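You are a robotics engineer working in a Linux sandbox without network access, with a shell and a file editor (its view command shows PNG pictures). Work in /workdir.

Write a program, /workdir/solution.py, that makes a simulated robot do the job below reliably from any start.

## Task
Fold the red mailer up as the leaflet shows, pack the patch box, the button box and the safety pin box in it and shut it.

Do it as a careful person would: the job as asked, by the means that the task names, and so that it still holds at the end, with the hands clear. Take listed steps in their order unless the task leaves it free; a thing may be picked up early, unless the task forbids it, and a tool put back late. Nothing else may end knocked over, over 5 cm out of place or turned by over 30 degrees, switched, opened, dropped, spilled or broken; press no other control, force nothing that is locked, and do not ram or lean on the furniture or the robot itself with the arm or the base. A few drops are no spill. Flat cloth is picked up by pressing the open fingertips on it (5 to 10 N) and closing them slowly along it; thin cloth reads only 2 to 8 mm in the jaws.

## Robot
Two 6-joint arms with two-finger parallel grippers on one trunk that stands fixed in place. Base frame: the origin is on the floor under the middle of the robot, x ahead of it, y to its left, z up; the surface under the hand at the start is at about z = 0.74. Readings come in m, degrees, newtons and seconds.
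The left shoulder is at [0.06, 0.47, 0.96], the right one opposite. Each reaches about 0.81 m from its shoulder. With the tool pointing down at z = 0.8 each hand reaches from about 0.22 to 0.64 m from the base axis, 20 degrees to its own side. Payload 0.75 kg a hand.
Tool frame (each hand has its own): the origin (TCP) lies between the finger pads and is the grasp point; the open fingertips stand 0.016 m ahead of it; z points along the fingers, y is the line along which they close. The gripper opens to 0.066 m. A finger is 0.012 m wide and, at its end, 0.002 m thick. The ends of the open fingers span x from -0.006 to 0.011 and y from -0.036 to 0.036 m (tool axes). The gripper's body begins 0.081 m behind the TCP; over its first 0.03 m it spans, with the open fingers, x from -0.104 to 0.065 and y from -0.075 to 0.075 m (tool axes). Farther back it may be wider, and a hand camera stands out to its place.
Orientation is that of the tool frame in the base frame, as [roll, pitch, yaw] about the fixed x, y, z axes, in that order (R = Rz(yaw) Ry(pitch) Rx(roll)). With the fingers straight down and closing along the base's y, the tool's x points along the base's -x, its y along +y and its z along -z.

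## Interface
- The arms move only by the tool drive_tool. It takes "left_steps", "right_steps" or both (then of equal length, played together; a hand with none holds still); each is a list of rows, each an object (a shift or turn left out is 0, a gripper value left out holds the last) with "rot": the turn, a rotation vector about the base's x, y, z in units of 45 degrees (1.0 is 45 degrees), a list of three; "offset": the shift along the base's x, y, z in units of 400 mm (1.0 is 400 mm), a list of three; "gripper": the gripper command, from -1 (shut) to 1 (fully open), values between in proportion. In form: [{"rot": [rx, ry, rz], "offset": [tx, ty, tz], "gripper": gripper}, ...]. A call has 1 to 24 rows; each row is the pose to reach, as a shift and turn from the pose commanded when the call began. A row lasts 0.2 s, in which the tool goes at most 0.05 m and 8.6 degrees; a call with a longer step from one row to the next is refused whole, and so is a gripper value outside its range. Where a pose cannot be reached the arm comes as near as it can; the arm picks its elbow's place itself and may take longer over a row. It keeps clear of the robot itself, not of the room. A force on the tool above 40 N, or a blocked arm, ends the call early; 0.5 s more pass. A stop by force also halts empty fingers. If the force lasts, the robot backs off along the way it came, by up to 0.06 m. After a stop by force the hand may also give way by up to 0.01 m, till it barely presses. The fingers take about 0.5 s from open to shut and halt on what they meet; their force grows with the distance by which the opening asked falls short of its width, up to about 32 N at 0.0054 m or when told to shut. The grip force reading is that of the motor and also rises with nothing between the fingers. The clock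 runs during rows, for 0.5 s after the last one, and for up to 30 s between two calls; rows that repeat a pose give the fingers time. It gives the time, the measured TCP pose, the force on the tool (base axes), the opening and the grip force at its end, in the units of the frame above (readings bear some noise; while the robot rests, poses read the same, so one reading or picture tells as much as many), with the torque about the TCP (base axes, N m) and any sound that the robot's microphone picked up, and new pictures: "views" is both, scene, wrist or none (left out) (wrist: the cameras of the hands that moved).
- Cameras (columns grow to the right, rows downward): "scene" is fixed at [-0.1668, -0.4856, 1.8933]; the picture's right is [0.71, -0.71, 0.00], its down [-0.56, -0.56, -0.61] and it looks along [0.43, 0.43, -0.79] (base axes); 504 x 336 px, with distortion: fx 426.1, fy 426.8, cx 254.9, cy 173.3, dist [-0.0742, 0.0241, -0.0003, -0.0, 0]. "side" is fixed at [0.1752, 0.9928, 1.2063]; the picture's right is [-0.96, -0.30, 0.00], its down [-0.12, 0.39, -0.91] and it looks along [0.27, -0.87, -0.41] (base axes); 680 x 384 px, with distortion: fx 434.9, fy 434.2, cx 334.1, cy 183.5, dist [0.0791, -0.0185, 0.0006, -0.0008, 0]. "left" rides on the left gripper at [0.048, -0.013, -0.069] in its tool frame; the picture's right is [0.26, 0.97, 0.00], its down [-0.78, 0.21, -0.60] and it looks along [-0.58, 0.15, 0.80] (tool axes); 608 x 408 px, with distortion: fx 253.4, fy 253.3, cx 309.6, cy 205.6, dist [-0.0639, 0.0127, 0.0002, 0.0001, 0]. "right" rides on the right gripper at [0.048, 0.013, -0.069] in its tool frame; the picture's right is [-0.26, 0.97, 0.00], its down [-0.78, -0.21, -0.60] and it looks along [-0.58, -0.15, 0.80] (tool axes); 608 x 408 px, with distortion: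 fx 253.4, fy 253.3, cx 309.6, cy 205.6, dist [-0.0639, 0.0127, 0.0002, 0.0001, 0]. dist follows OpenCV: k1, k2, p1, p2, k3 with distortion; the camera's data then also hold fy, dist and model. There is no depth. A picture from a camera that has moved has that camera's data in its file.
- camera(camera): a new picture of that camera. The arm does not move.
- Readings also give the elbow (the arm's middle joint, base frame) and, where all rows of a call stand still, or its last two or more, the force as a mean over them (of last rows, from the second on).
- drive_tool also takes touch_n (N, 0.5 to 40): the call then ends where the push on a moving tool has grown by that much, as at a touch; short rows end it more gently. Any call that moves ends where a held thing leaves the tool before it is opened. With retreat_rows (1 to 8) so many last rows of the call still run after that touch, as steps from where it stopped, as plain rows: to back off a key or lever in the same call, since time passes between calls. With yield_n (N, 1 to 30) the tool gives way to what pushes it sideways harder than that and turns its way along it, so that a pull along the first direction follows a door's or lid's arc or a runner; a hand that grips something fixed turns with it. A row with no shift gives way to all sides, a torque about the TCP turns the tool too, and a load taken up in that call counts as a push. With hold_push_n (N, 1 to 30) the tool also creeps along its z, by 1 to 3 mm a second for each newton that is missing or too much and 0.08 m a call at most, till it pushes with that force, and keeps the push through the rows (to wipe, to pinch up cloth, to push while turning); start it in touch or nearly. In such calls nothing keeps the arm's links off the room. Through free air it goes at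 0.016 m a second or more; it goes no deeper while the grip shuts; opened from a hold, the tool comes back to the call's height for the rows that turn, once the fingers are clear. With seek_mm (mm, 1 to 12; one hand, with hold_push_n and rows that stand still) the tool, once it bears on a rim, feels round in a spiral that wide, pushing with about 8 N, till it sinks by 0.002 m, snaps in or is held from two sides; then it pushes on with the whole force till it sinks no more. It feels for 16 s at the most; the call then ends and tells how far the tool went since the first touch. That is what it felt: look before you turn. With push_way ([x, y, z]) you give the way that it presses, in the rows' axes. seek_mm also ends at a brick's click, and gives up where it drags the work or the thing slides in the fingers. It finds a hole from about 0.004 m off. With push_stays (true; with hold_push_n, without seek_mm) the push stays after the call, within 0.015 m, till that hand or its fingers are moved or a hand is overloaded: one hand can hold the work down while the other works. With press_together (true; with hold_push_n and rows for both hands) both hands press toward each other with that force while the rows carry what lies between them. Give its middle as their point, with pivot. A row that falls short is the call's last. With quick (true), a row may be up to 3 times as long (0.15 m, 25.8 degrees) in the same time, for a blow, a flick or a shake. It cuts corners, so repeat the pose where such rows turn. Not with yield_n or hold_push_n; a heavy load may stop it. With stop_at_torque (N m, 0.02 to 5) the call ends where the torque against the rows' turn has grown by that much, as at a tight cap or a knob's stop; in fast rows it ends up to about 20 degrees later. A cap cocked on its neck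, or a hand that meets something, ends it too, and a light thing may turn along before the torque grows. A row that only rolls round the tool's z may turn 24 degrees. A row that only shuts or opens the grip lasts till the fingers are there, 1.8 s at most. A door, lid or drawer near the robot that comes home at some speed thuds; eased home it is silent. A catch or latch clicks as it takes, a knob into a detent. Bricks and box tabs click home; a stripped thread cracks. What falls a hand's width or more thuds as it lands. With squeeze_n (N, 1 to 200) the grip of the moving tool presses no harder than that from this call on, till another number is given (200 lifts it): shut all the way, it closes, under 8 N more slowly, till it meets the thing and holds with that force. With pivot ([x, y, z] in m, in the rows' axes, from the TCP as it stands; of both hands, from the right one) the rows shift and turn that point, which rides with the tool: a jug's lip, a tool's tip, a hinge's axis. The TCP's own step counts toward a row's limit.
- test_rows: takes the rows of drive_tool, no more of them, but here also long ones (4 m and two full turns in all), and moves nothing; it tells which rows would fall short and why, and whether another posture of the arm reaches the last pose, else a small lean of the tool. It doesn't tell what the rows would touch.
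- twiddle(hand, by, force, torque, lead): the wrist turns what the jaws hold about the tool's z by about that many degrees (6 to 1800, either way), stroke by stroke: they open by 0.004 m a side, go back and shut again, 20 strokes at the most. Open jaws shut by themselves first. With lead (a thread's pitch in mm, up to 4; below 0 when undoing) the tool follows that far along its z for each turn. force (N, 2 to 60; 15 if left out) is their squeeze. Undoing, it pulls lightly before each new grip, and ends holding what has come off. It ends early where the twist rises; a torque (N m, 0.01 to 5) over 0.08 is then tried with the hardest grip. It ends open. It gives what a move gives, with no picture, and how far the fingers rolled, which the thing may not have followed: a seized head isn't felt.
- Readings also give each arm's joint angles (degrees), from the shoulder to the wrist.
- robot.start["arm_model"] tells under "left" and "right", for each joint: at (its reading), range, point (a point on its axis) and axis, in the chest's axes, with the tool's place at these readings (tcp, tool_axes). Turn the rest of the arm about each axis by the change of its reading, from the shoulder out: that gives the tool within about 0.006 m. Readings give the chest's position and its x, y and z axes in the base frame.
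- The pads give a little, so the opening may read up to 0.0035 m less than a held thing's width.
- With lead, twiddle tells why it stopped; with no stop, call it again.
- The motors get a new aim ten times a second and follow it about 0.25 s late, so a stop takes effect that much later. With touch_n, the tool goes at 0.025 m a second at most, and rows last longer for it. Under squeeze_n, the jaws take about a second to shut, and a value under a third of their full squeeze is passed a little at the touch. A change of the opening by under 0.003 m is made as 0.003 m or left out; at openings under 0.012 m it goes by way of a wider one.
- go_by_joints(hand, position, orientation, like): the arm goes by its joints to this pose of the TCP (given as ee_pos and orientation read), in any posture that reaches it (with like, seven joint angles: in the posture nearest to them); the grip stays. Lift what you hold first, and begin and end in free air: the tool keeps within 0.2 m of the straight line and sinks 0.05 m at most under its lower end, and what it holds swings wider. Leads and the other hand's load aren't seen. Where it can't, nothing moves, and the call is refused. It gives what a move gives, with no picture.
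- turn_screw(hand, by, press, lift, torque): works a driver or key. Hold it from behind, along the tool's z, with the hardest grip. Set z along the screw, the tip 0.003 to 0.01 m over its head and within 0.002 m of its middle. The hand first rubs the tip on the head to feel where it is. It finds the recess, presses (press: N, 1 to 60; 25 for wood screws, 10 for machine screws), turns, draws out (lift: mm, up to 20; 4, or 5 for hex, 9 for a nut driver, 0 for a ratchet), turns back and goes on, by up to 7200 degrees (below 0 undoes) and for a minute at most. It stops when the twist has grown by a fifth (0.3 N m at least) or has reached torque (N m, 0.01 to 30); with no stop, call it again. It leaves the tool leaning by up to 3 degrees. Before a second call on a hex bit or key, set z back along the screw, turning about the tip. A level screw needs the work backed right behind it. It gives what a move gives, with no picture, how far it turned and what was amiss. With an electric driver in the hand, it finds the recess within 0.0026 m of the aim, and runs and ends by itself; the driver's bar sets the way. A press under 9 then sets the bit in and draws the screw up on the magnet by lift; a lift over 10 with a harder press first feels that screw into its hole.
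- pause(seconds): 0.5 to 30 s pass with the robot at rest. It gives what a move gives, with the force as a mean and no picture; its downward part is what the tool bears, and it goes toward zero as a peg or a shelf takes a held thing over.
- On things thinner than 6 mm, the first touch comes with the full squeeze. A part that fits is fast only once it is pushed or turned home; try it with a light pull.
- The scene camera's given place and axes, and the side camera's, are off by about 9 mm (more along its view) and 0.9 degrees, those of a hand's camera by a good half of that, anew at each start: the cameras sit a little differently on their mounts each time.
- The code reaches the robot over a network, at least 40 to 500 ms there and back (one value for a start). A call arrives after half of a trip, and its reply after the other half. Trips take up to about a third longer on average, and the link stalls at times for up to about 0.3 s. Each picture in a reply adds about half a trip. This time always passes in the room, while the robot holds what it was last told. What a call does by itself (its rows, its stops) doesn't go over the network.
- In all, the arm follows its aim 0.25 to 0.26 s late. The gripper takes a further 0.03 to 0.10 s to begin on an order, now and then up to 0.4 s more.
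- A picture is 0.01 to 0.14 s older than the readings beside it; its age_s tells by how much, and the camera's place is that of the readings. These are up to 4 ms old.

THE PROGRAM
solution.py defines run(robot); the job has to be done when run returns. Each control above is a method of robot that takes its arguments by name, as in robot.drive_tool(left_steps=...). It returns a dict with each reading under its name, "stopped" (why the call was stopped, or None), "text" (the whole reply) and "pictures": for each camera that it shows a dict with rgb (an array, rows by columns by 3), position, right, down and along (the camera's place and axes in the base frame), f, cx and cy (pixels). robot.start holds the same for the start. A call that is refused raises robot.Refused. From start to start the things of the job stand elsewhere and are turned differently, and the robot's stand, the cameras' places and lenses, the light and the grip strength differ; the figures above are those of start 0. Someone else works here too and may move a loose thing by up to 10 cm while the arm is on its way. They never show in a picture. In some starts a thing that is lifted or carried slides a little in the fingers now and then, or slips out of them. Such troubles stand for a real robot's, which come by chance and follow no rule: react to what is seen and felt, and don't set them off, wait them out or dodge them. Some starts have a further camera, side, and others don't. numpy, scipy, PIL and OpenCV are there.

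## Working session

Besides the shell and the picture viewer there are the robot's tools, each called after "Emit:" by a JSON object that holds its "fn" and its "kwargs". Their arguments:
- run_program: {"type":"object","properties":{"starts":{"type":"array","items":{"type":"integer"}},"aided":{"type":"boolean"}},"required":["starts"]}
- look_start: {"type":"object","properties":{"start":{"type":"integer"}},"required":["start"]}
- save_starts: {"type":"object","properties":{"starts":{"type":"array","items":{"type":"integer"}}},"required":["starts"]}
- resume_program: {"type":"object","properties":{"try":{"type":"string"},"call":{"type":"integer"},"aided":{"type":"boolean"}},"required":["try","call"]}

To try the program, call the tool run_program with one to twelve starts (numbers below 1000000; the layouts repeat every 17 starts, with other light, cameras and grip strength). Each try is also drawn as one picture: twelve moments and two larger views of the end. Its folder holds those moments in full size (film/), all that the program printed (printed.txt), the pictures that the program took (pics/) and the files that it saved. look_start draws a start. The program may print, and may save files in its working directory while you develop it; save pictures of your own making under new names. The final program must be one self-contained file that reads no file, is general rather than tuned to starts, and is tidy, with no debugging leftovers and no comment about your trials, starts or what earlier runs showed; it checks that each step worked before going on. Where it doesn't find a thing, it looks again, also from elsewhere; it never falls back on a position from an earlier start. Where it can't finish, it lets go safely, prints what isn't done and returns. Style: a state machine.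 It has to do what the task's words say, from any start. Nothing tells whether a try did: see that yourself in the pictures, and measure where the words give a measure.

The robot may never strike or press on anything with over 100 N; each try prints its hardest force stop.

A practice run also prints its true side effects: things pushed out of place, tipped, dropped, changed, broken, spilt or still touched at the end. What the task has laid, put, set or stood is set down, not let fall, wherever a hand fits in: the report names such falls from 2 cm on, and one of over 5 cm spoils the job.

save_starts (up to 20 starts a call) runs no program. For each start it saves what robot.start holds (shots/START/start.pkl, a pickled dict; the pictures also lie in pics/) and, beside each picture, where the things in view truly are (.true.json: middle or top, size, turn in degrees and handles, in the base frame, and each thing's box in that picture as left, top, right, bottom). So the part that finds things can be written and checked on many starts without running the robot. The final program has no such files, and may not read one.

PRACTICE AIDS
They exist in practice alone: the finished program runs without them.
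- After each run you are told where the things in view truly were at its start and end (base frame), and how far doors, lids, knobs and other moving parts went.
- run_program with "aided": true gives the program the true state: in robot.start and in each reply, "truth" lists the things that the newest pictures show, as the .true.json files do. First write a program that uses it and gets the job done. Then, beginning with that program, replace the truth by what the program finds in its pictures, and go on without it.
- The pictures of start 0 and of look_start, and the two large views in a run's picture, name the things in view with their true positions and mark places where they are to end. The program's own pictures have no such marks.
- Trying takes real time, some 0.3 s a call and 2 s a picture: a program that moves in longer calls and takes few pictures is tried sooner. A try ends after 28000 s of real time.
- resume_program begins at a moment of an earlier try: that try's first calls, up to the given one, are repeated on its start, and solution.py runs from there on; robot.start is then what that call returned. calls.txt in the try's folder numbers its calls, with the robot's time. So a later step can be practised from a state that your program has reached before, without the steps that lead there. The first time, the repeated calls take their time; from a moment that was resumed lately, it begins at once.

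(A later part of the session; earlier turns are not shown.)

```bash
cd /workdir; cat src/g_job.py src/c_arm.py
```

```text
State = collections.namedtuple('State', 'name step arguments creases fallback', defaults=((), None, None))
TRIES = 6


class Job(Folds, Boxes):
    """The state machine.

    When a state's step works, the next state follows. When it fails, the creases that it may have changed are
    measured again, and its fallback state follows, or else the same one."""

    def states(self):
        L, R = self.left, self.right
        patch, button, pins = self.cartons
        table = [State('find the blank', self.take_sights, [(8, 6)]), State('find the boxes', self.find_boxes)]
        table += [State(f'set the {box.name} aside', self.park, [box]) for box in (button, patch, pins)]
        table += [State('slide the blank', self.bring_to_station, [], []),
                  State('measure the blank', self.take_sights, [(4, 8)]),
                  State('lift the wing', self.lift_wing, [], []),
                  State('fold the back wall', self.fold_back_wall, [], ['back', 'lid'], 'lift the wing'),
                  State('lift the front edge', self.lift_front_edge, [], []),
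                  State('fold the front wall', self.fold_front_wall, [], ['front'], 'lift the front edge'),
                  State('shift the tray', self.shift_tray, [], [])]
        table += [State(f'fold the {arm.side} {wall} ear', self.fold_ear, [arm, wall], [arm.side[0] + wall[0] + 'e'])
                  for arm in (L, R) for wall in ('front', 'back')]
        table += [State('lean the lid back', self.lean_lid_back, [R], []),
                  State('right the front wall', self.right_front_wall, [R], [])]
        for arm in (R, L):
            wall, creases = f'the {arm.side} wall', [arm.side[0] + k for k in 'oti']
            table += [State('raise ' + wall, self.raise_side_wall, [arm], creases[:1]),
                      State('roll ' + wall, self.roll_side_wall, [arm], creases),
                      State('lock ' + wall, self.lock_side_wall, [arm], creases, 'roll ' + wall)]
        table += [State('press the right wall home', self.lock_side_wall, [R], [])]
        for box in (patch, button):
            table += [State(f'pack the {box.name}', self.pack, [box], []),
                      State(f'stow the {box.name}', self.stow, [box], [])]
        table += [State(f'pack the {pins.name}', self.pack, [pins], []),
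                  State('tidy the row of boxes', self.tidy_row, [], []),
                  State('fold the tuck flap', self.fold_tuck, [R], ['tuck']),
                  State('fold the right wing', self.fold_wing, [R], ['rw']),
                  State('fold the left wing', self.fold_wing, [L], ['lw']),
                  State('see that the lid is open', self.lift_lid, [R], ['lid', 'tuck']),
                  State('shut the lid', self.shut_lid, [L], ['lid', 'tuck'], 'see that the lid is open')]
        return table

    def bring_to_station(self):
        """Slides the blank to where both hands can work on its front and back walls."""
        for slack in (1, 1, 1.1, 1.2, 1.3):
            self.drag(self.station)
            if self.place.near(self.station, 0.009 * slack, 3 * slack):
                return True
        return False

    def attempt(self, state):
        """Runs the step of a state, and frees the hand if that is stopped."""
        try:
            return state.step(*state.arguments)
        except Stopped as stop:
            print(f'Stopped while trying to {state.name}: {stop}')
            self.put_back()
            self.back_off(stop.arm)
        except Unseen:
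            if state.creases is None:
                raise
        return False

    def work(self, index=0):
        table = self.states()
        names, failures = [state.name for state in table], collections.Counter()
        try:
            while index < len(table):
                state = table[index]
                self.misses = failures[state.name]
                if self.attempt(state):
                    index += 1
                    continue
                failures[state.name] += 1
                if failures[state.name] == TRIES:
                    raise Trouble(f'could not {state.name}')
                if state.creases is not None:
                    self.attempt(State('look at the mailer', self.review, [state.creases]))
                index = names.index(state.fallback or state.name)
        except (Trouble, Stopped) as trouble:
            print(f'Gave up: {trouble}. Not done: {", ".join(names[index:])}.')
        self.finish()

    def finish(self):
        """Lets go of everything and takes both hands away."""
        for step, arguments in ((self.put_back, []), (self.hands_off, []), (self.rest, [self.left]),
                                (self.rest, [self.right])):
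            try:
                step(*arguments)
            except Stopped as stop:
                print(f'Stopped while taking the hands away: {stop}')


def run(robot):
    Job(robot).work()
PLAY = A([0.19, 0.47, 0.42, 0.2, 0.21, 0.22])
PLAY_PER_LOAD = A([0, 0.09, 0, 0, 0, 0])
SAG_PER_LOAD = A([0, 0.205, 0.09, 0.68, 0.38, 0])
GIVE = A([0.44, 0.2, 0.2, 0.7, 0.42, 2.0])
ROLL_SHORT = A([0, 0, 0, 0, 0, 9])
TIP_IN_TOOL = A([0.0033, 0, 0.0162])
UPPER_ARM, FOREARM, HAND = A([0.05955, 0, 0.3]), 0.3, 0.1997
OPEN = 0.066


def flipped(q):
    """The joint angles that give the same pose with the wrist bent the other way."""
    return wrap(q * [1, 1, 1, 1, -1, 1] + [0, 0, 0, 180, 0, 180])


class SceneCamera:
    """The fixed camera and the correction found for its place."""

    side, slack, blur = 'scene', (0.0012, 0.0006), (3e-4, 2e-4)
    doubts = A([0.01] * 3 + [0.015] * 3)

    def __init__(self, start):
        view = View(start['pictures']['scene'])
        self.given = self.t, self.R = view.t, view.R
        self.gains, self.sights = white_balance(view), []

    def adjust(self, v):
        self.t, self.R = self.given[0] + v[:3], rotm(v[3:]) @ self.given[1]
        return []

    def camera(self, q=None):
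        return self.t, self.R


class Arm:
    """One arm: its kinematics, the corrections found for them, its readings and its last command.

    The tip frame has the tool's axes and lies midway between the very ends of the fingers."""

    slack, blur, far = (0.0007, 0.003), (3e-4, 1e-3), 0.61
    doubts = A([0.7, 0.7, 0.8, 2.0, 2.0, 4.0] + [0.002] * 3 + [0.005] * 3 + [0.01] * 3)

    def __init__(self, side, start):
        self.side, self.s = side, 1 if side == 'left' else -1
        model = start['arm_model'][side]
        self.shoulder = A(model['point'][1]) + A(start['chest position']).round(3)
        self.limits = np.delete(A(model['range']), 2, 0)
        self.offsets, self.shift = np.zeros(6), np.zeros(3)
        self.read(start)
        view = View(start['pictures'][side])
        p, R = self.forward(self.q)
        self.lens_R, self.lens_t = R.T @ view.R, R.T @ (view.t - p)
        self.lens_given, self.gains = (self.lens_R, self.lens_t), white_balance(view)
        self.tip_R, self.tip_t = self.lens_R.T, self.lens_R.T @ (TIP_IN_TOOL - self.lens_t)
        self.grip, self.push = OPEN, np.zeros(3)
        self.command, self.aim, self.way, self.trim = (p, R), self.q.copy(), np.zeros(6), np.zeros(6)
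        self.goal = self.tip()
        self.sights, self.finger_fits, self.clicks = [], [], 0

    def adjust(self, v):
        """Takes these corrections, and gives how badly the fingertips that were seen would then sit on the hand."""
        self.offsets, self.shift = v[:6], v[6:9]
        self.lens_t, self.lens_R = self.lens_given[1] + v[9:12], rotm(v[12:]) @ self.lens_given[0]
        return (self.lens_t + self.lens_R @ self.tip_t - TIP_IN_TOOL) / 0.0005 if self.finger_fits else []

    def chain(self, q):
        R1 = rz(-self.s * q[0])
        R2 = R1 @ rot(EY, q[1])
        R3 = R2 @ rot(EY, q[2])
        R4 = R3 @ rz(-self.s * q[3])
        R = R4 @ rot(EY, q[4]) @ rz(-self.s * q[5])
        elbow = self.shoulder + R2 @ UPPER_ARM
        wrist = elbow + R3[:, 2] * FOREARM
        axes = A([-self.s * EZ, R1[:, 1], R1[:, 1], -self.s * R3[:, 2], R4[:, 1], -self.s * R[:, 2]])
        return A([self.shoulder, self.shoulder, elbow, wrist, wrist, wrist]), axes, wrist + R[:, 2] * HAND, R

    def forward(self, q):
        return self.chain(q)[2:]

    def jacobian(self, q):
        points, axes, p, _ = self.chain(q)
        return np.vstack([np.cross(axes, p - points).T, axes.T]) * math.radians(1)

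    def inverse(self, p, R, like=None):
        """Joint angles for a pose of the tool: with the wrist bent down, or nearest to the angles `like`."""
        w = p - R[:, 2] * HAND - self.shoulder
        a, b, d = np.linalg.norm(UPPER_ARM), FOREARM, np.linalg.norm(w)
        if d > a + b:
            return None
        azimuth = math.degrees(math.atan2(w[1], w[0]))
        upper = math.degrees(math.acos(w[2] / d) - math.acos((a * a + d * d - b * b) / (2 * a * d)))
        bend = 180 - math.degrees(math.acos((a * a + b * b - d * d) / (2 * a * b)))
        kink = math.degrees(math.atan2(UPPER_ARM[0], UPPER_ARM[2]))
        M = (rz(azimuth) @ rot(EY, upper + bend)).T @ R
        wrist = np.degrees([math.atan2(M[1, 2], M[0, 2]), math.acos(np.clip(M[2, 2], -1, 1)),
                            math.atan2(M[2, 1], -M[2, 0])])
        q = A([-self.s * azimuth, upper - kink, bend + kink,
               -self.s * wrist[0], wrist[1], -self.s * wrist[2]])
        if like is None:
            return q
        ways = [like + wrap(v - like) for v in (q, flipped(q))]
        return min(ways, key=lambda v: abs(v - like).sum())

    def read(self, reply):
        """Takes in a reply; the joint angles are sharpened by the finer reading of the tool's pose."""
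        q = np.delete(A(reply[self.side + '_joint angles'], float), 2)
        seen = Rotation.from_euler('xyz', reply[self.side + '_orientation'], degrees=True).as_matrix()
        p, R = self.forward(q)
        weight = np.repeat([1 / 1e-4, 1 / 7e-4], 3)
        J = self.jacobian(q) * weight[:, None]
        miss = np.append(A(reply[self.side + '_ee_pos']) - p, rotv(seen @ R.T)) * weight
        self.q = q + np.linalg.solve(J.T @ J + np.eye(6) / 0.04 ** 2, J.T @ miss)
        self.width, self.squeeze = reply[self.side + '_width'], reply[self.side + '_grip_force']
        self.force = A(reply[self.side + '_contact_force'])

    def camera(self, q=None):
        p, R = self.forward((self.q if q is None else q) + self.offsets)
        return p + self.shift + R @ self.lens_t, R @ self.lens_R

    def tip(self, q=None):
        p, R = self.camera(q)
        return p + R @ self.tip_t, R @ self.tip_R

    def solve(self, p, R, like=None):
        """The joint readings at which the tip frame truly has this pose, or None; the roll may fall a little short."""
        tool = R @ self.tip_R.T @ self.lens_R.T
        q = self.inverse(p - R @ self.tip_R.T @ self.tip_t - tool @ self.lens_t - self.shift, tool, like)
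        if q is None:
            return None
        q = q - self.offsets
        allowed = np.clip(q, self.limits[:, 0] + 2, self.limits[:, 1] - 2)
        return allowed if np.all(abs(q - allowed) <= ROLL_SHORT) else None

    def loads(self, q):
        """The torques that the arm's own weight puts on its joints."""
        points, axes, p, R = self.chain(q)
        shoulder, elbow, wrist = points[1:4]
        masses = ((0.8, shoulder + (elbow - shoulder) * 0.7), (0.32, elbow + (wrist - elbow) * 0.35),
                  (0.42, elbow + (wrist - elbow) * 0.85), (0.115, wrist + R[:, 2] * 0.045),
                  (0.6, p + R @ A([-0.02, 0, -0.1])))
        return A([sum(axes[j] @ np.cross(c - points[j], -9.81 * m * EZ) for m, c in masses[max(j - 1, 0):])
                  for j in range(6)])

    def give(self, q, push):
        """How far the soft joints must be commanded beyond q for the fingertips to push with this force."""
        points, axes, p, R = self.chain(q)
        return GIVE * (np.cross(axes, p + R @ TIP_IN_TOOL - points) @ push)

    def lead(self, q):
        """The tool pose to command so that the joints, which sag and trail by their friction, come to q.

        The shoulder of a hand that bears down is always led downward, lest the hand lose its hold."""
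        change = q - self.aim
        moves = abs(change) > 0.04
        self.trim = np.where(moves & (change * self.way < 0), 0, self.trim)
        self.way = np.where(moves, np.sign(change), self.way)
        if self.push[2] < -7:
            self.way[1] = 1
        self.aim = np.where(moves, q, self.aim)
        load = self.loads(q)
        return self.forward(q + (PLAY + PLAY_PER_LOAD * abs(load)) * self.way - SAG_PER_LOAD * load + self.trim)

    def halt(self):
        """Notes that the robot has stopped this arm and now commands it to where it is."""
        self.command, self.goal, self.aim = self.forward(self.q), self.tip(), self.q.copy()
        self.push, self.trim = np.zeros(3), np.zeros(6)

    def correct(self):
        """Has the next command take out what the joints of a hand in free air are still short of."""
        q = self.solve(*self.goal, self.aim)
        miss = q - self.q
        off = abs(miss) > 0.07
        self.trim = np.where(off, np.where(miss * self.way > 0, self.trim + miss, 0), self.trim)
        self.way, self.aim = np.where(off, np.sign(miss), self.way), q

    def reaches(self, poses):
        """Whether the hand can go through these poses in turn, away from its limits, the stand and the leaflet."""
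        q = None
        for p, R, *_ in poses:
            q = self.solve(p, R, q)
            if q is None or q[1] > 64 or q[2] < 28 or abs(q[4]) < 12 or abs(q[5]) > 166:
                return False
            x, _, z = (p + HAND_POINTS @ R.T).T
            if np.any((x < 0.2) & (z < 0.845)) or np.any(x > self.far + 0.3 * (z - TABLE)):
                return False
        return True

    def find_fingers(self, view):
        """Finds where the fingertips lie before the hand's camera."""
        fits = [fit_pose(view, self.tip_R, self.tip_t + A([across, 0, deeper]), lambda eye: finger_edges(self.width),
                         finger_on_light, (40, 25, 12, 6, 3), (0.005, 0.01))
                for across, deeper in itertools.product((0, -0.006, 0.006), (0, -0.009, 0.009))]
        fit = max(filter(None, fits), key=lambda found: found['hits'], default=None)
        if fit and fit['hits'] > 60:
            self.finger_fits.append(np.append(fit['t'], rotv(fit['R'] @ self.lens_given[0])))
            usual = np.median(self.finger_fits, 0)
            self.tip_R, self.tip_t = rotm(usual[3:]) @ self.lens_given[0].T, usual[:3]
            self.goal = self.tip(self.aim)


def calibrate(eyes, places):
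    """Fits joint offsets, camera mounts and the blank's places to all sights of the flat blank.

    Gives the places and by how much the sights still disagree."""
    cuts = np.cumsum([len(eye.doubts) for eye in eyes])

    def shifted(x):
        return [Place(p.x + dx / 100, p.y + dy / 100, p.yaw + turn)
                for p, (dx, dy, turn) in zip(places, x[cuts[-1]:].reshape(-1, 3))]

    def misses(x):
        moved, out = shifted(x), [x[:cuts[-1]], x[cuts[-1]:] / 10]
        for eye, v in zip(eyes, np.split(x, cuts)):
            out.append(eye.adjust(v * eye.doubts))
            for q, index, fit, root in eye.sights:
                t, R = eye.camera(q)
                dR = R.T @ moved[index].R @ fit['R'].T
                out.append(root @ np.append(R.T @ (moved[index].t - t) - dR @ fit['t'], rotv(dR)))
        return np.concatenate(out)

    best = least_squares(misses, np.zeros(cuts[-1] + 3 * len(places)), loss='soft_l1', f_scale=2, max_nfev=100)
    return shifted(best.x), math.sqrt(np.mean(misses(best.x)[len(best.x):] ** 2))


def sight(eye, q, view, place, index):
    """Notes how this camera sees the flat blank, for the calibration."""
    fit = fit_blank(view, place)
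    if fit:
        spread = np.linalg.inv(fit['info']) * 0.8 ** 2 + np.diag(np.repeat(eye.blur, 3) ** 2)
        eye.sights.append((q, index, fit, np.linalg.cholesky(np.linalg.inv(spread)).T))
    return fit


def hand_points(gap):
    """Points on the fingers and the body of a hand, in its tip frame."""
    points = [(x, s * (gap * 500 + y), -d) for d in range(0, 98, 6) for s in (1, -1)
              for x in np.linspace(-4.9 - 0.357 * d, 4.9 + 0.205 * d, 5) for y in (0.097 * d, 2.3 + 0.415 * d)]
    for low, high in (((-32, -77, -127), (32, 77, -97)), ((-104, -22, -150), (-30, 22, -97)),
                      ((32, -28, -115), (65, 28, -85))):
        points += itertools.product(*(np.linspace(a, b, (b - a) // 9 + 2) for a, b in zip(low, high)))
    return A(points) / 1000


HAND_POINTS = hand_points(OPEN)


class Rig:
    """Both arms, moved along paths of their true fingertips."""

    def __init__(self, robot):
        self.robot = robot
        self.left, self.right = Arm('left', robot.start), Arm('right', robot.start)
        self.arms, self.locking = (self.left, self.right), None

    def listen(self, reply):
        """Counts the clicks in a reply for the hand that is locking its side wall."""
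        if self.locking:
            self.locking.clicks += sum(line.count('click') for line in re.findall('heard.*', reply.get('text', '')))
        return reply

    def take(self, reply):
        for arm in self.arms:
            arm.read(reply)
        return self.listen(reply)

    def wait(self, seconds):
        self.take(self.robot.pause(seconds=seconds))

    def look(self, *eyes):
        self.wait(0.5)
        views = [View(self.listen(self.robot.camera(camera=eye.side))['pictures'][eye.side]) for eye in eyes]
        for eye, view in zip(eyes, views):
            (view.t, view.R), view.slack = eye.camera(), eye.slack
            view.rgb *= eye.gains
        return views

    def move(self, arm, *path, step=0.025, turn=6.0, carrying=False, **options):
        """Goes through waypoints (point, axes, opening, push); None keeps a value, and no push is none."""
        rows, last = [], (*arm.goal, arm.grip, arm.push)
        for leg, point in enumerate(path, 1):
            p0, R0, grip0, push0 = last
            p, R, grip, push = last = [old if new is None else new for new, old in zip((*point, np.zeros(3)), last)]
            count = math.ceil(max(1, np.linalg.norm(p - p0) / step, turn_between(R0, R) / turn,
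                                  np.linalg.norm(push - push0) / 6) - 1e-3)
            shares = np.arange(1, count + 1) / count
            if leg == len(path):
                shares = np.append(shares[:-1], 1 - A([0.45, 0.15, 0]) / count)
            for s in shares:
                pose = p0 + (p - p0) * s, rotm(rotv(R @ R0.T) * s) @ R0
                q = arm.solve(*pose, rows[-1][1] if rows else arm.aim)
                if q is None:
                    raise Stopped(arm, f'the {arm.side} hand cannot reach {pose[0].round(3)}')
                rows.append((pose, q, grip0 + (grip - grip0) * s, push0 + (push - push0) * s))
        first, size = 0, math.ceil(len(rows) / math.ceil(len(rows) / 24))
        while first < len(rows):
            (p0, R0), steps = arm.command, []
            for arm.goal, q, arm.grip, arm.push in rows[first:first + size]:
                arm.command = p, R = self.within_row(arm.command, arm.lead(q + arm.give(q, arm.push)))
                steps.append(dict(offset=((p - p0) / 0.4).tolist(), rot=(rotv(R @ R0.T) / math.radians(45)).tolist(),
                                  gripper=float(np.clip(2 * arm.grip / OPEN - 1, -1, 1))))
            reply = self.take(self.robot.drive_tool(**{arm.side + '_steps': steps}, **options))
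            if not reply['stopped'] and 'short by' not in reply['text']:
                first += size
                continue
            row = re.search(r'row (\d+).*held thing', reply['stopped'] or '')
            if carrying or not row:
                raise self.halted(arm, reply['stopped'])
            self.recover(arm)
            first = min(first + int(row.group(1)), len(rows) - 1)

    def other(self, arm):
        return self.left if arm is self.right else self.right

    def halted(self, arm, why):
        """Notes that a move has ended early; a stop of one arm halts both."""
        for each in self.arms if why else [arm]:
            each.halt()
        return Stopped(arm, why or f'the {arm.side} hand fell short')

    def recover(self, arm):
        """After a stop that came only from card settling in the jaws, gives both arms their commands back."""
        other = self.other(arm)
        pose = *other.goal, None, other.push
        other.halt()
        self.move(other, pose, step=0.005)
        self.jump(arm, arm.tip(), arm.q)

    @staticmethod
    def within_row(old, new):
        share = min(1, 0.049 / (np.linalg.norm(new[0] - old[0]) + 1e-9),
                    8.5 / (turn_between(old[1], new[1]) + 1e-9))
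        return old[0] + (new[0] - old[0]) * share, rotm(rotv(new[1] @ old[1].T) * share) @ old[1]

    def jump(self, arm, pose, like=None):
        """Goes by the joints through free air; afterwards the commanded pose is known exactly."""
        q = arm.solve(*pose[:2], like)
        if q is None:
            raise Stopped(arm, f'the {arm.side} hand cannot reach {pose[0].round(3)}')
        arm.aim, arm.trim = arm.q.copy(), np.zeros(6)
        tool, axes = arm.lead(q)
        try:
            reply = self.take(self.robot.go_by_joints(
                hand=arm.side, position=tool.tolist(), like=np.insert(q, 2, 0).tolist(),
                orientation=Rotation.from_matrix(axes).as_euler('xyz', degrees=True).tolist()))
        except self.robot.Refused as refusal:
            arm.aim = arm.q.copy()
            raise Stopped(arm, str(refusal)) from refusal
        if reply['stopped']:
            raise self.halted(arm, reply['stopped'])
        arm.command, arm.goal, arm.push = (tool, axes), tuple(pose[:2]), np.zeros(3)

    def settle(self, arm):
        """Takes out what is left of the error of a hand that hangs in free air."""
        for allowed in (0.001, 0.001, 0.0012, 0.0015, 0.002, 0.0025):
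            p, R = arm.tip()
            if np.linalg.norm(p - arm.goal[0]) < allowed and turn_between(R, arm.goal[1]) < 1.2:
                return
            arm.correct()
            self.move(arm, (None, None, None))
```

```bash
cd /workdir; cat src/d_bench.py src/a_geometry.py
```

```text
MIDDLE = Place(0.38, 0.01, 0)
TRAY = dict(front=88, back=88, lid=-13, lfe=90, lbe=90, rfe=90, rbe=90, lo=90, lt=90, li=90, ro=90, rt=90, ri=90)
UPRIGHT = 87.3
FOLLOWED = 'front', 'back', 'lid', 'lfe', 'lbe', 'rfe', 'rbe'
FRONT_VIEW = (-130, 100, 200), aim(0, 2, 90)
SIGHTS = ((0, 10, 0, 0.3), (-35, 20, -40, 0.24), (35, 20, 40, 0.24), (0, 35, 0, 0.2), (-60, 5, 30, 0.3),
          (60, 5, -30, 0.3), (-20, 25, 70, 0.22), (20, 25, -70, 0.22))


def carried(panel, angles, point, R, *rest):
    """A pose that is given on the flat blank, taken along with this panel."""
    return (on(panel, point, angles), panel_frames(angles)[panel][0] @ R, *rest)


def lower_at(point, R, grip):
    """The pose that puts the lower of the two fingertips at this point."""
    return point + R[:, 1] * np.sign(R[2, 1]) * grip / 2, R, grip


def behind(mm, point, R, *rest):
    """The same pose, drawn back along the fingers."""
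    return (point - R[:, 2] * mm, R, *rest)


def pressing(point, R, grip, force):
    """The two poses in which a hand meets something from above and then bears down on it."""
    return [(point, R, grip), (point, R, grip, -EZ * force)]


def on_flat_wall(s, angles):
    """A hold on an inner side wall of the flat blank. A hold is the way to its place and the moves made there."""
    R = aim(30, 40)
    return [((-10, s * 205, z), R, 66) for z in (70, 15)], pressing((-10, s * 205, 6.2), R, 66, 20)


def on_base(s, angles):
    """A hold on the base, astride a pair of ears."""
    R = aim(0, 0, 180)
    way = [((x, s * y, z), R, 66) for x, y, z in ((-60, 150, 160), (-15, 85, 130), (-15, 85, 12))]
    return way, pressing((-15, s * 85, 3), R, 66, 18)


def on_front_wall(s, angles):
    """A hold that pinches the front wall from above and sets it upright."""
    found, upright = (carried('front', dict(front=a), (-113, s * 60, 1.5), aim(0, 90, -90 * s))
                      for a in (angles['front'], UPRIGHT - 1))
    way = [((-80, s * 150, 160), found[1], 36), behind(60, *found, 36), (*found, 36)]
    return way, [(*found, 0)] * 3 + pressing(*upright, 0, 5)


def on_back_ear(s, angles):
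    """A hold on the base, in which the fingers have first pinched the back ear and so drawn the back wall upright."""
    R, spot = aim(0, 12, 180), A([10, s * 95, 5])
    found = spot + EZ * 48 * max(0, cosd(angles['back']) - cosd(UPRIGHT))
    way = [((-60, s * 150, 160), R, 40), ((-12, s * 95, 115), R, 40), (found + [-2, 0, 10], R, 40), (found, R, 40)]
    return way, [(found, R, 0)] * 3 + pressing(spot, R, 0, 15)


def round_wall(s, angles):
    """A hold that pinches a finished side wall from above."""
    R = aim(0, 0, 180)
    way = [((x, s * y, z), R, 40) for x, y, z in ((-60, 150, 160), (-25, 95, 130), (-25, 95, 50))]
    return way, [((-25, s * 95, 50), R, 0)] * 2 + pressing((-25, s * 95, 50), R, 0, 12)


def round_front(s, angles):
    """A hold that pinches the front wall of the finished tray from above, clear of the lid and its flaps."""
    R = rot(EY, 90) @ aim(0, 90, -90 * s)
    way = [((x, s * y, z), R, 30) for x, y, z in ((-85, 150, 150), (-66, 35, 110), (-59, 35, 85), (-59, 35, 54))]
    return way, [((-59, s * 35, 54), R, 0)] * 2 + pressing((-59, s * 35, 54), R, 0, 14)


def on_wall(s, angles):
    """A hold on top of a finished side wall, from outside."""
    R = aim(-90 * s, 62)
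    return [((-10, s * y, z), R, 66) for y, z in ((144, 105), (94, 88))], pressing((-10, s * 94, 80.3), R, 66, 12)


class Bench:
    """What is known of the table and the things on it, with the moves and looks that all steps share."""

    def __init__(self, robot):
        self.rig = Rig(robot)
        self.left, self.right = self.rig.arms
        self.scene = SceneCamera(robot.start)
        self.place, self.places = None, []
        self.angles = dict.fromkeys(Mailer.names[1:], 0.0)
        self.free = np.zeros(GRID.shape[:2], bool)
        self.holds, self.misses = {}, 0

    def vary(self, *values):
        """Another of these values each time that the present step has failed."""
        return values[self.misses % len(values)]

    def go(self, arm, *path, **options):
        self.rig.move(arm, *(self.place.pose(*pose) for pose in path), **options)

    def jump(self, arm, pose, flip=False):
        p, R, *_ = self.place.pose(*pose)
        self.rig.jump(arm, (p, R), flipped(arm.inverse(p - R @ TIP_IN_TOOL, R)) if flip else None)

    def other(self, arm):
        return self.rig.other(arm)

    def rest(self, arm):
        """Takes the hand up and out of the way."""
        self.rig.jump(arm, (A([0.3, arm.s * 0.4, 1.0]), aim(0, 0)))

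    def stand_by(self, arm, x=-30):
        """Takes the hand to where its camera looks into the mailer from the side."""
        self.jump(arm, ((x, arm.s * 215, 185), aim(-90 * arm.s, 30)))
        if arm.grip < OPEN:
            self.rig.move(arm, (None, None, OPEN))

    def hold(self, arm, grasp):
        """Has this hand hold the mailer in the given way, and takes the other hand off it."""
        if self.holds.get(arm.side, (None,))[0] is not grasp:
            self.let_go(arm)
            way, contact = ([self.place.pose(*pose) for pose in part] for part in grasp(arm.s, self.angles))
            self.rig.jump(arm, way[0])
            self.rig.move(arm, *way)
            self.rig.settle(arm)
            self.holds[arm.side] = grasp, [contact[-1][:3], *[(*contact[-1][:2], way[-1][2])] * 2, *way[::-1]]
            self.rig.move(arm, *contact, step=0.005)
        self.let_go(self.other(arm))

    def let_go(self, arm):
        if arm.side in self.holds:
            self.rig.move(arm, *self.holds.pop(arm.side)[1])
            self.stand_by(arm) if self.place.near(MIDDLE, 0.08, 20) else self.rest(arm)

    def hands_off(self):
        for arm in self.rig.arms:
            self.let_go(arm)

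    def back_off(self, arm):
        """Frees a hand from whatever it was doing."""
        self.holds.pop(arm.side, None)
        p, R = arm.tip()
        grip = min(arm.width + 0.014, OPEN)
        self.rig.move(arm, (p, R, grip), (p - R[:, 2] * 0.09, R, grip), step=0.012, squeeze_n=200)
        self.rig.move(arm, (arm.goal[0] + EZ * max(0, 0.9 - arm.goal[0][2]), R, grip))

    def gaze(self, arm, target, swing, tilt, roll, height):
        """A pose within reach from which the hand's camera sees the target, or the table short of it."""
        toward = unit((target - arm.shoulder) * [1, 1, 0])
        R = aim(math.degrees(math.atan2(toward[1], toward[0])) + swing, tilt, roll)
        ray = R @ [-0.22, 0, 0.975]
        p = target + ray * height / ray[2] - R @ [0.044, 0, -0.085]
        for short in np.arange(0, 0.4, 0.02):
            pose = p - toward * short, R
            if 0.25 < pose[0][0] < 0.54 and arm.reaches([pose]):
                return pose
        return None

    def spot_blank(self):
        """Searches the table for the flat blank, first with the fixed camera and then with the hands'."""
        for eyes in ([self.scene], [self.scene, *self.rig.arms]):
            views = self.rig.look(*eyes)
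            self.place = find_blank(views)
            if self.place and fit_blank(views[0], self.place):
                return views[0]
        return None

    def take_sights(self, counts):
        """Looks at the flat blank from many sides, which calibrates arms and cameras and maps the free table."""
        for arm in self.rig.arms:
            self.rest(arm)
        first = self.spot_blank()
        if first is None:
            return False
        eyes, index, looks = (self.scene, *self.rig.arms), len(self.places), [(self.scene, None, first)]
        for arm, count in zip(self.rig.arms, counts):
            for way in SIGHTS[:count]:
                pose = self.gaze(arm, self.place.at(20, arm.s * 50, 0), *way)
                if pose:
                    self.rig.jump(arm, pose)
                    view, = self.rig.look(arm)
                    looks.append((arm, arm.q, view))
                    arm.find_fingers(view)
            self.rest(arm)
        looks.append((self.scene, None, *self.rig.look(self.scene)))
        places = self.places + [self.place]
        for _ in range(2):
            for eye in eyes:
                eye.sights = [s for s in eye.sights if s[1] < index]
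            for eye, q, view in looks:
                view.t, view.R = eye.camera(q)
                sight(eye, q, view, places[index], index)
            places, miss = calibrate(eyes, places)
        for arm in self.rig.arms:
            arm.goal = arm.tip(arm.aim)
        if miss > 2 or len(self.left.sights) < 4:
            return False
        self.place, self.places = places[index], places
        for eye, q, view in looks:
            view.t, view.R = eye.camera(q)
            self.free |= bare_table(view)
        self.free |= under_mailer(self.place.local(CELLS) / 1000, margin=0.008)
        return True

    def survey(self, *arms, **guesses):
        """Measures the mailer's place and creases; guesses: sets of angles to try for creases that were moved."""
        loose = {k: 1.0 if abs(a) < 4 else 3.0 for k, a in self.angles.items()} | dict.fromkeys(guesses, 10.0)
        starts = [dict(zip(guesses, values)) for values in zip(*guesses.values())] or [{}]
        views = self.rig.look(self.scene, *arms)

        def likeliest(place, angles):
            fits = [fit_mailer(views, place, angles | start, loose) for start in starts]
            return max(fits, key=lambda fit: fit['score'] + 12 * (fit is fits[0]))

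        first = likeliest(self.place, self.angles)
        best = amend(views, first, loose)
        if not best['sure']:
            fits = [fit_mailer(views, cover_card(views, self.place, self.angles | start), self.angles | start, loose,
                               0.02) for start in starts]
            best = amend(views, max(fits + [best], key=lambda fit: fit['score']), loose)
        if best is not first:
            again = likeliest(best['place'], best['angles'])
            best = again if again['score'] > best['score'] - 12 else best
        if not best['sure']:
            raise Unseen('the mailer cannot be made out')
        self.place = best['place']
        for crease, angle in best['angles'].items():
            if crease in (*FOLLOWED, *guesses) or abs(angle - self.angles[crease]) > 8:
                self.angles[crease] = angle
        return best

    def review(self, creases):
        """After a failure, measures the mailer afresh, taking nothing for granted about these creases."""
        self.hands_off()
        if self.place.near(MIDDLE, 0.08, 20):
            arms = self.rig.arms
            for arm in arms:
                self.stand_by(arm)
        else:
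            arms = [self.left]
            self.rest(self.right)
            self.jump(self.left, FRONT_VIEW)
        for guess in [{crease: (self.angles[crease], *range(0, 110, 18))} for crease in creases] or [{}]:
            self.survey(*arms, **guess)

    def pinches(self, arm, low, high):
        """Whether the opening of the hand lies between these millimetres."""
        return low < arm.width * 1000 < high
"""Folds a roll-end mailer, packs three small boxes into it and shuts it.

Lengths are in metres and angles in degrees, except in the mailer's own frame, which is in
millimetres: X from the front wall toward the lid, Y to the left, Z up from the table.
"""
import collections
import copy
import itertools
import math
import re

import cv2
import numpy as np
from scipy.optimize import least_squares
from scipy.spatial.transform import Rotation

A = np.array
EX, EY, EZ = np.eye(3)
TABLE = 0.74
TABLE_TINT = A([0.82, 1, 0.83])
CARD = 0.003
CELL = 0.004
GRID = np.stack(np.meshgrid(np.arange(0.15, 0.9, CELL), np.arange(-0.6, 0.8, CELL), indexing='ij'), -1)
CELLS = np.dstack([GRID, np.full(GRID.shape[:2], TABLE)])


class Trouble(Exception):
    """A step did not work and cannot be put right."""


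class Unseen(Trouble):
    """The pictures do not show the mailer well enough to go on from here."""


class Stopped(Exception):
    """A move of this arm ended early."""

    def __init__(self, arm, why):
        super().__init__(why)
        self.arm = arm


def unit(v):
    v = A(v, float)
    return v / np.linalg.norm(v)


def rotm(v):
    return cv2.Rodrigues(A(v, float))[0]


def rotv(R):
    return Rotation.from_matrix(R).as_rotvec()


def rot(axis, deg):
    return rotm(unit(axis) * math.radians(deg))


def rz(deg):
    return rot(EZ, deg)


def cosd(a):
    return math.cos(math.radians(a))


def sind(a):
    return math.sin(math.radians(a))


def wrap(a, period=360):
    return (a + period / 2) % period - period / 2


def turn_between(R0, R1):
    return math.degrees(np.linalg.norm(rotv(R1 @ R0.T)))


def aim(azimuth, tilt, roll=0):
    """Axes of a hand whose fingers lean by tilt from straight down toward azimuth.

    With no roll the fingers lie side by side and the hand's camera is beneath them; a roll of 90
    puts one finger under the other and the camera on the left."""
    return rz(azimuth) @ rot(EY, -tilt) @ np.diag([-1.0, 1.0, -1.0]) @ rz(roll)


def arc(cx, cy, r, a0, a1):
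    return [(cx + r * cosd(a), cy + r * sind(a)) for a in np.linspace(a0, a1, 5)]


def make_panels():
    """name: (parent, point on the crease, its axis, outline), all as the blank lies flat."""
    panels = {}

    def add(name, parent, pivot, axis, outline):
        poly = A(outline, float) / 1000
        if cv2.contourArea(poly.astype('float32'), True) < 0:
            poly = poly[::-1]
        panels[name] = (parent, A([*pivot, 1.5]) / 1000, A(axis, float), poly)

    add('base', None, (0, 0), EZ, [(-59, -98.3), (59, -98.3), (59, 98.3), (-59, 98.3)])
    add('front', 'base', (-59, 0), EY,
        [(-59, -95), (-59, 95), (-132, 95)] + arc(-132, 0, 10, 90, -90) + [(-132, -95)])
    add('back', 'base', (59, 0), -EY, [(59, -95), (59, 95), (132.2, 95), (132.2, -95)])
    add('lid', 'back', (132.2, 0), -EY, [(132.2, -87.2), (132.2, 87.2), (247, 87.2), (247, -87.2)])
    add('tuck', 'lid', (247, 0), -EY,
        [(247, -82.3), (247, 82.3)] + arc(294.7, 64.3, 18, 90, 0) + arc(294.7, -64.3, 18, 0, -90))
    ear = [(62, 95), (130, 95), (127.5, 125), (114, 149.8), (62, 149.8)]
    wing = [(134, 87.2), (239.5, 87.2), (217, 151), (183, 151), (170, 142), (159.7, 133),
            (147.7, 119.4), (138.3, 104)]
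    for side, s in (('l', 1), ('r', -1)):
        for name, parent, y, k, outline in (
                ('fe', 'front', 95, -1, ear), ('be', 'back', 95, 1, ear), ('w', 'lid', 87.2, 1, wing),
                ('o', 'base', 98.3, 1, [(-60.2, 98.3), (60.2, 98.3), (60.2, 171.3), (-60.2, 171.3)]),
                ('t', side + 'o', 171.3, 1, [(-57, 171.3), (57, 171.3), (57, 178.2), (-57, 178.2)]),
                ('i', side + 't', 178.2, 1, [(-56, 178.2), (56, 178.2), (53.2, 248.5), (-53.2, 248.5)])):
            add(side + name, parent, (0, s * y), s * EX, [(k * u, s * v) for u, v in outline])
    return panels


PANELS = make_panels()


def panel_frames(angles):
    """name: (R, t), which take a panel from the flat blank to its place at these crease angles."""
    frames = {}
    for name, (parent, pivot, axis, _) in PANELS.items():
        if parent is None:
            frames[name] = (np.eye(3), np.zeros(3))
        else:
            R = rot(axis, angles.get(name, 0.0))
            Rp, tp = frames[parent]
            frames[name] = (Rp @ R, tp + Rp @ (pivot - R @ pivot))
    return frames


def on(panel, point, angles):
    """Where a point of the flat blank comes to lie when it goes with this panel."""
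    R, t = panel_frames(angles)[panel]
    return R @ A(point, float) + t * 1000


class Place:
    """Where the mailer's base lies on the table."""

    def __init__(self, x, y, yaw):
        self.x, self.y, self.yaw = x, y, yaw
        self.R, self.t = rz(yaw), A([x, y, TABLE])

    def at(self, *mm):
        return self.t + self.R @ np.ravel(mm) / 1000

    def pose(self, point, R, grip=0, push=(0, 0, 0)):
        """Takes (point, axes, opening in mm, push in N) from the mailer's frame to the robot's."""
        return self.at(point), self.R @ R, grip / 1000, self.R @ A(push, float)

    def local(self, p):
        return (A(p) - self.t) @ self.R * 1000

    def toward(self, other, share, turn=None):
        return Place(*(self.t + (other.t - self.t) * share)[:2],
                     self.yaw + wrap(other.yaw - self.yaw) * (share if turn is None else turn))

    def near(self, other, metres, degrees):
        return np.linalg.norm(self.t - other.t) < metres and abs(wrap(self.yaw - other.yaw)) < degrees
```

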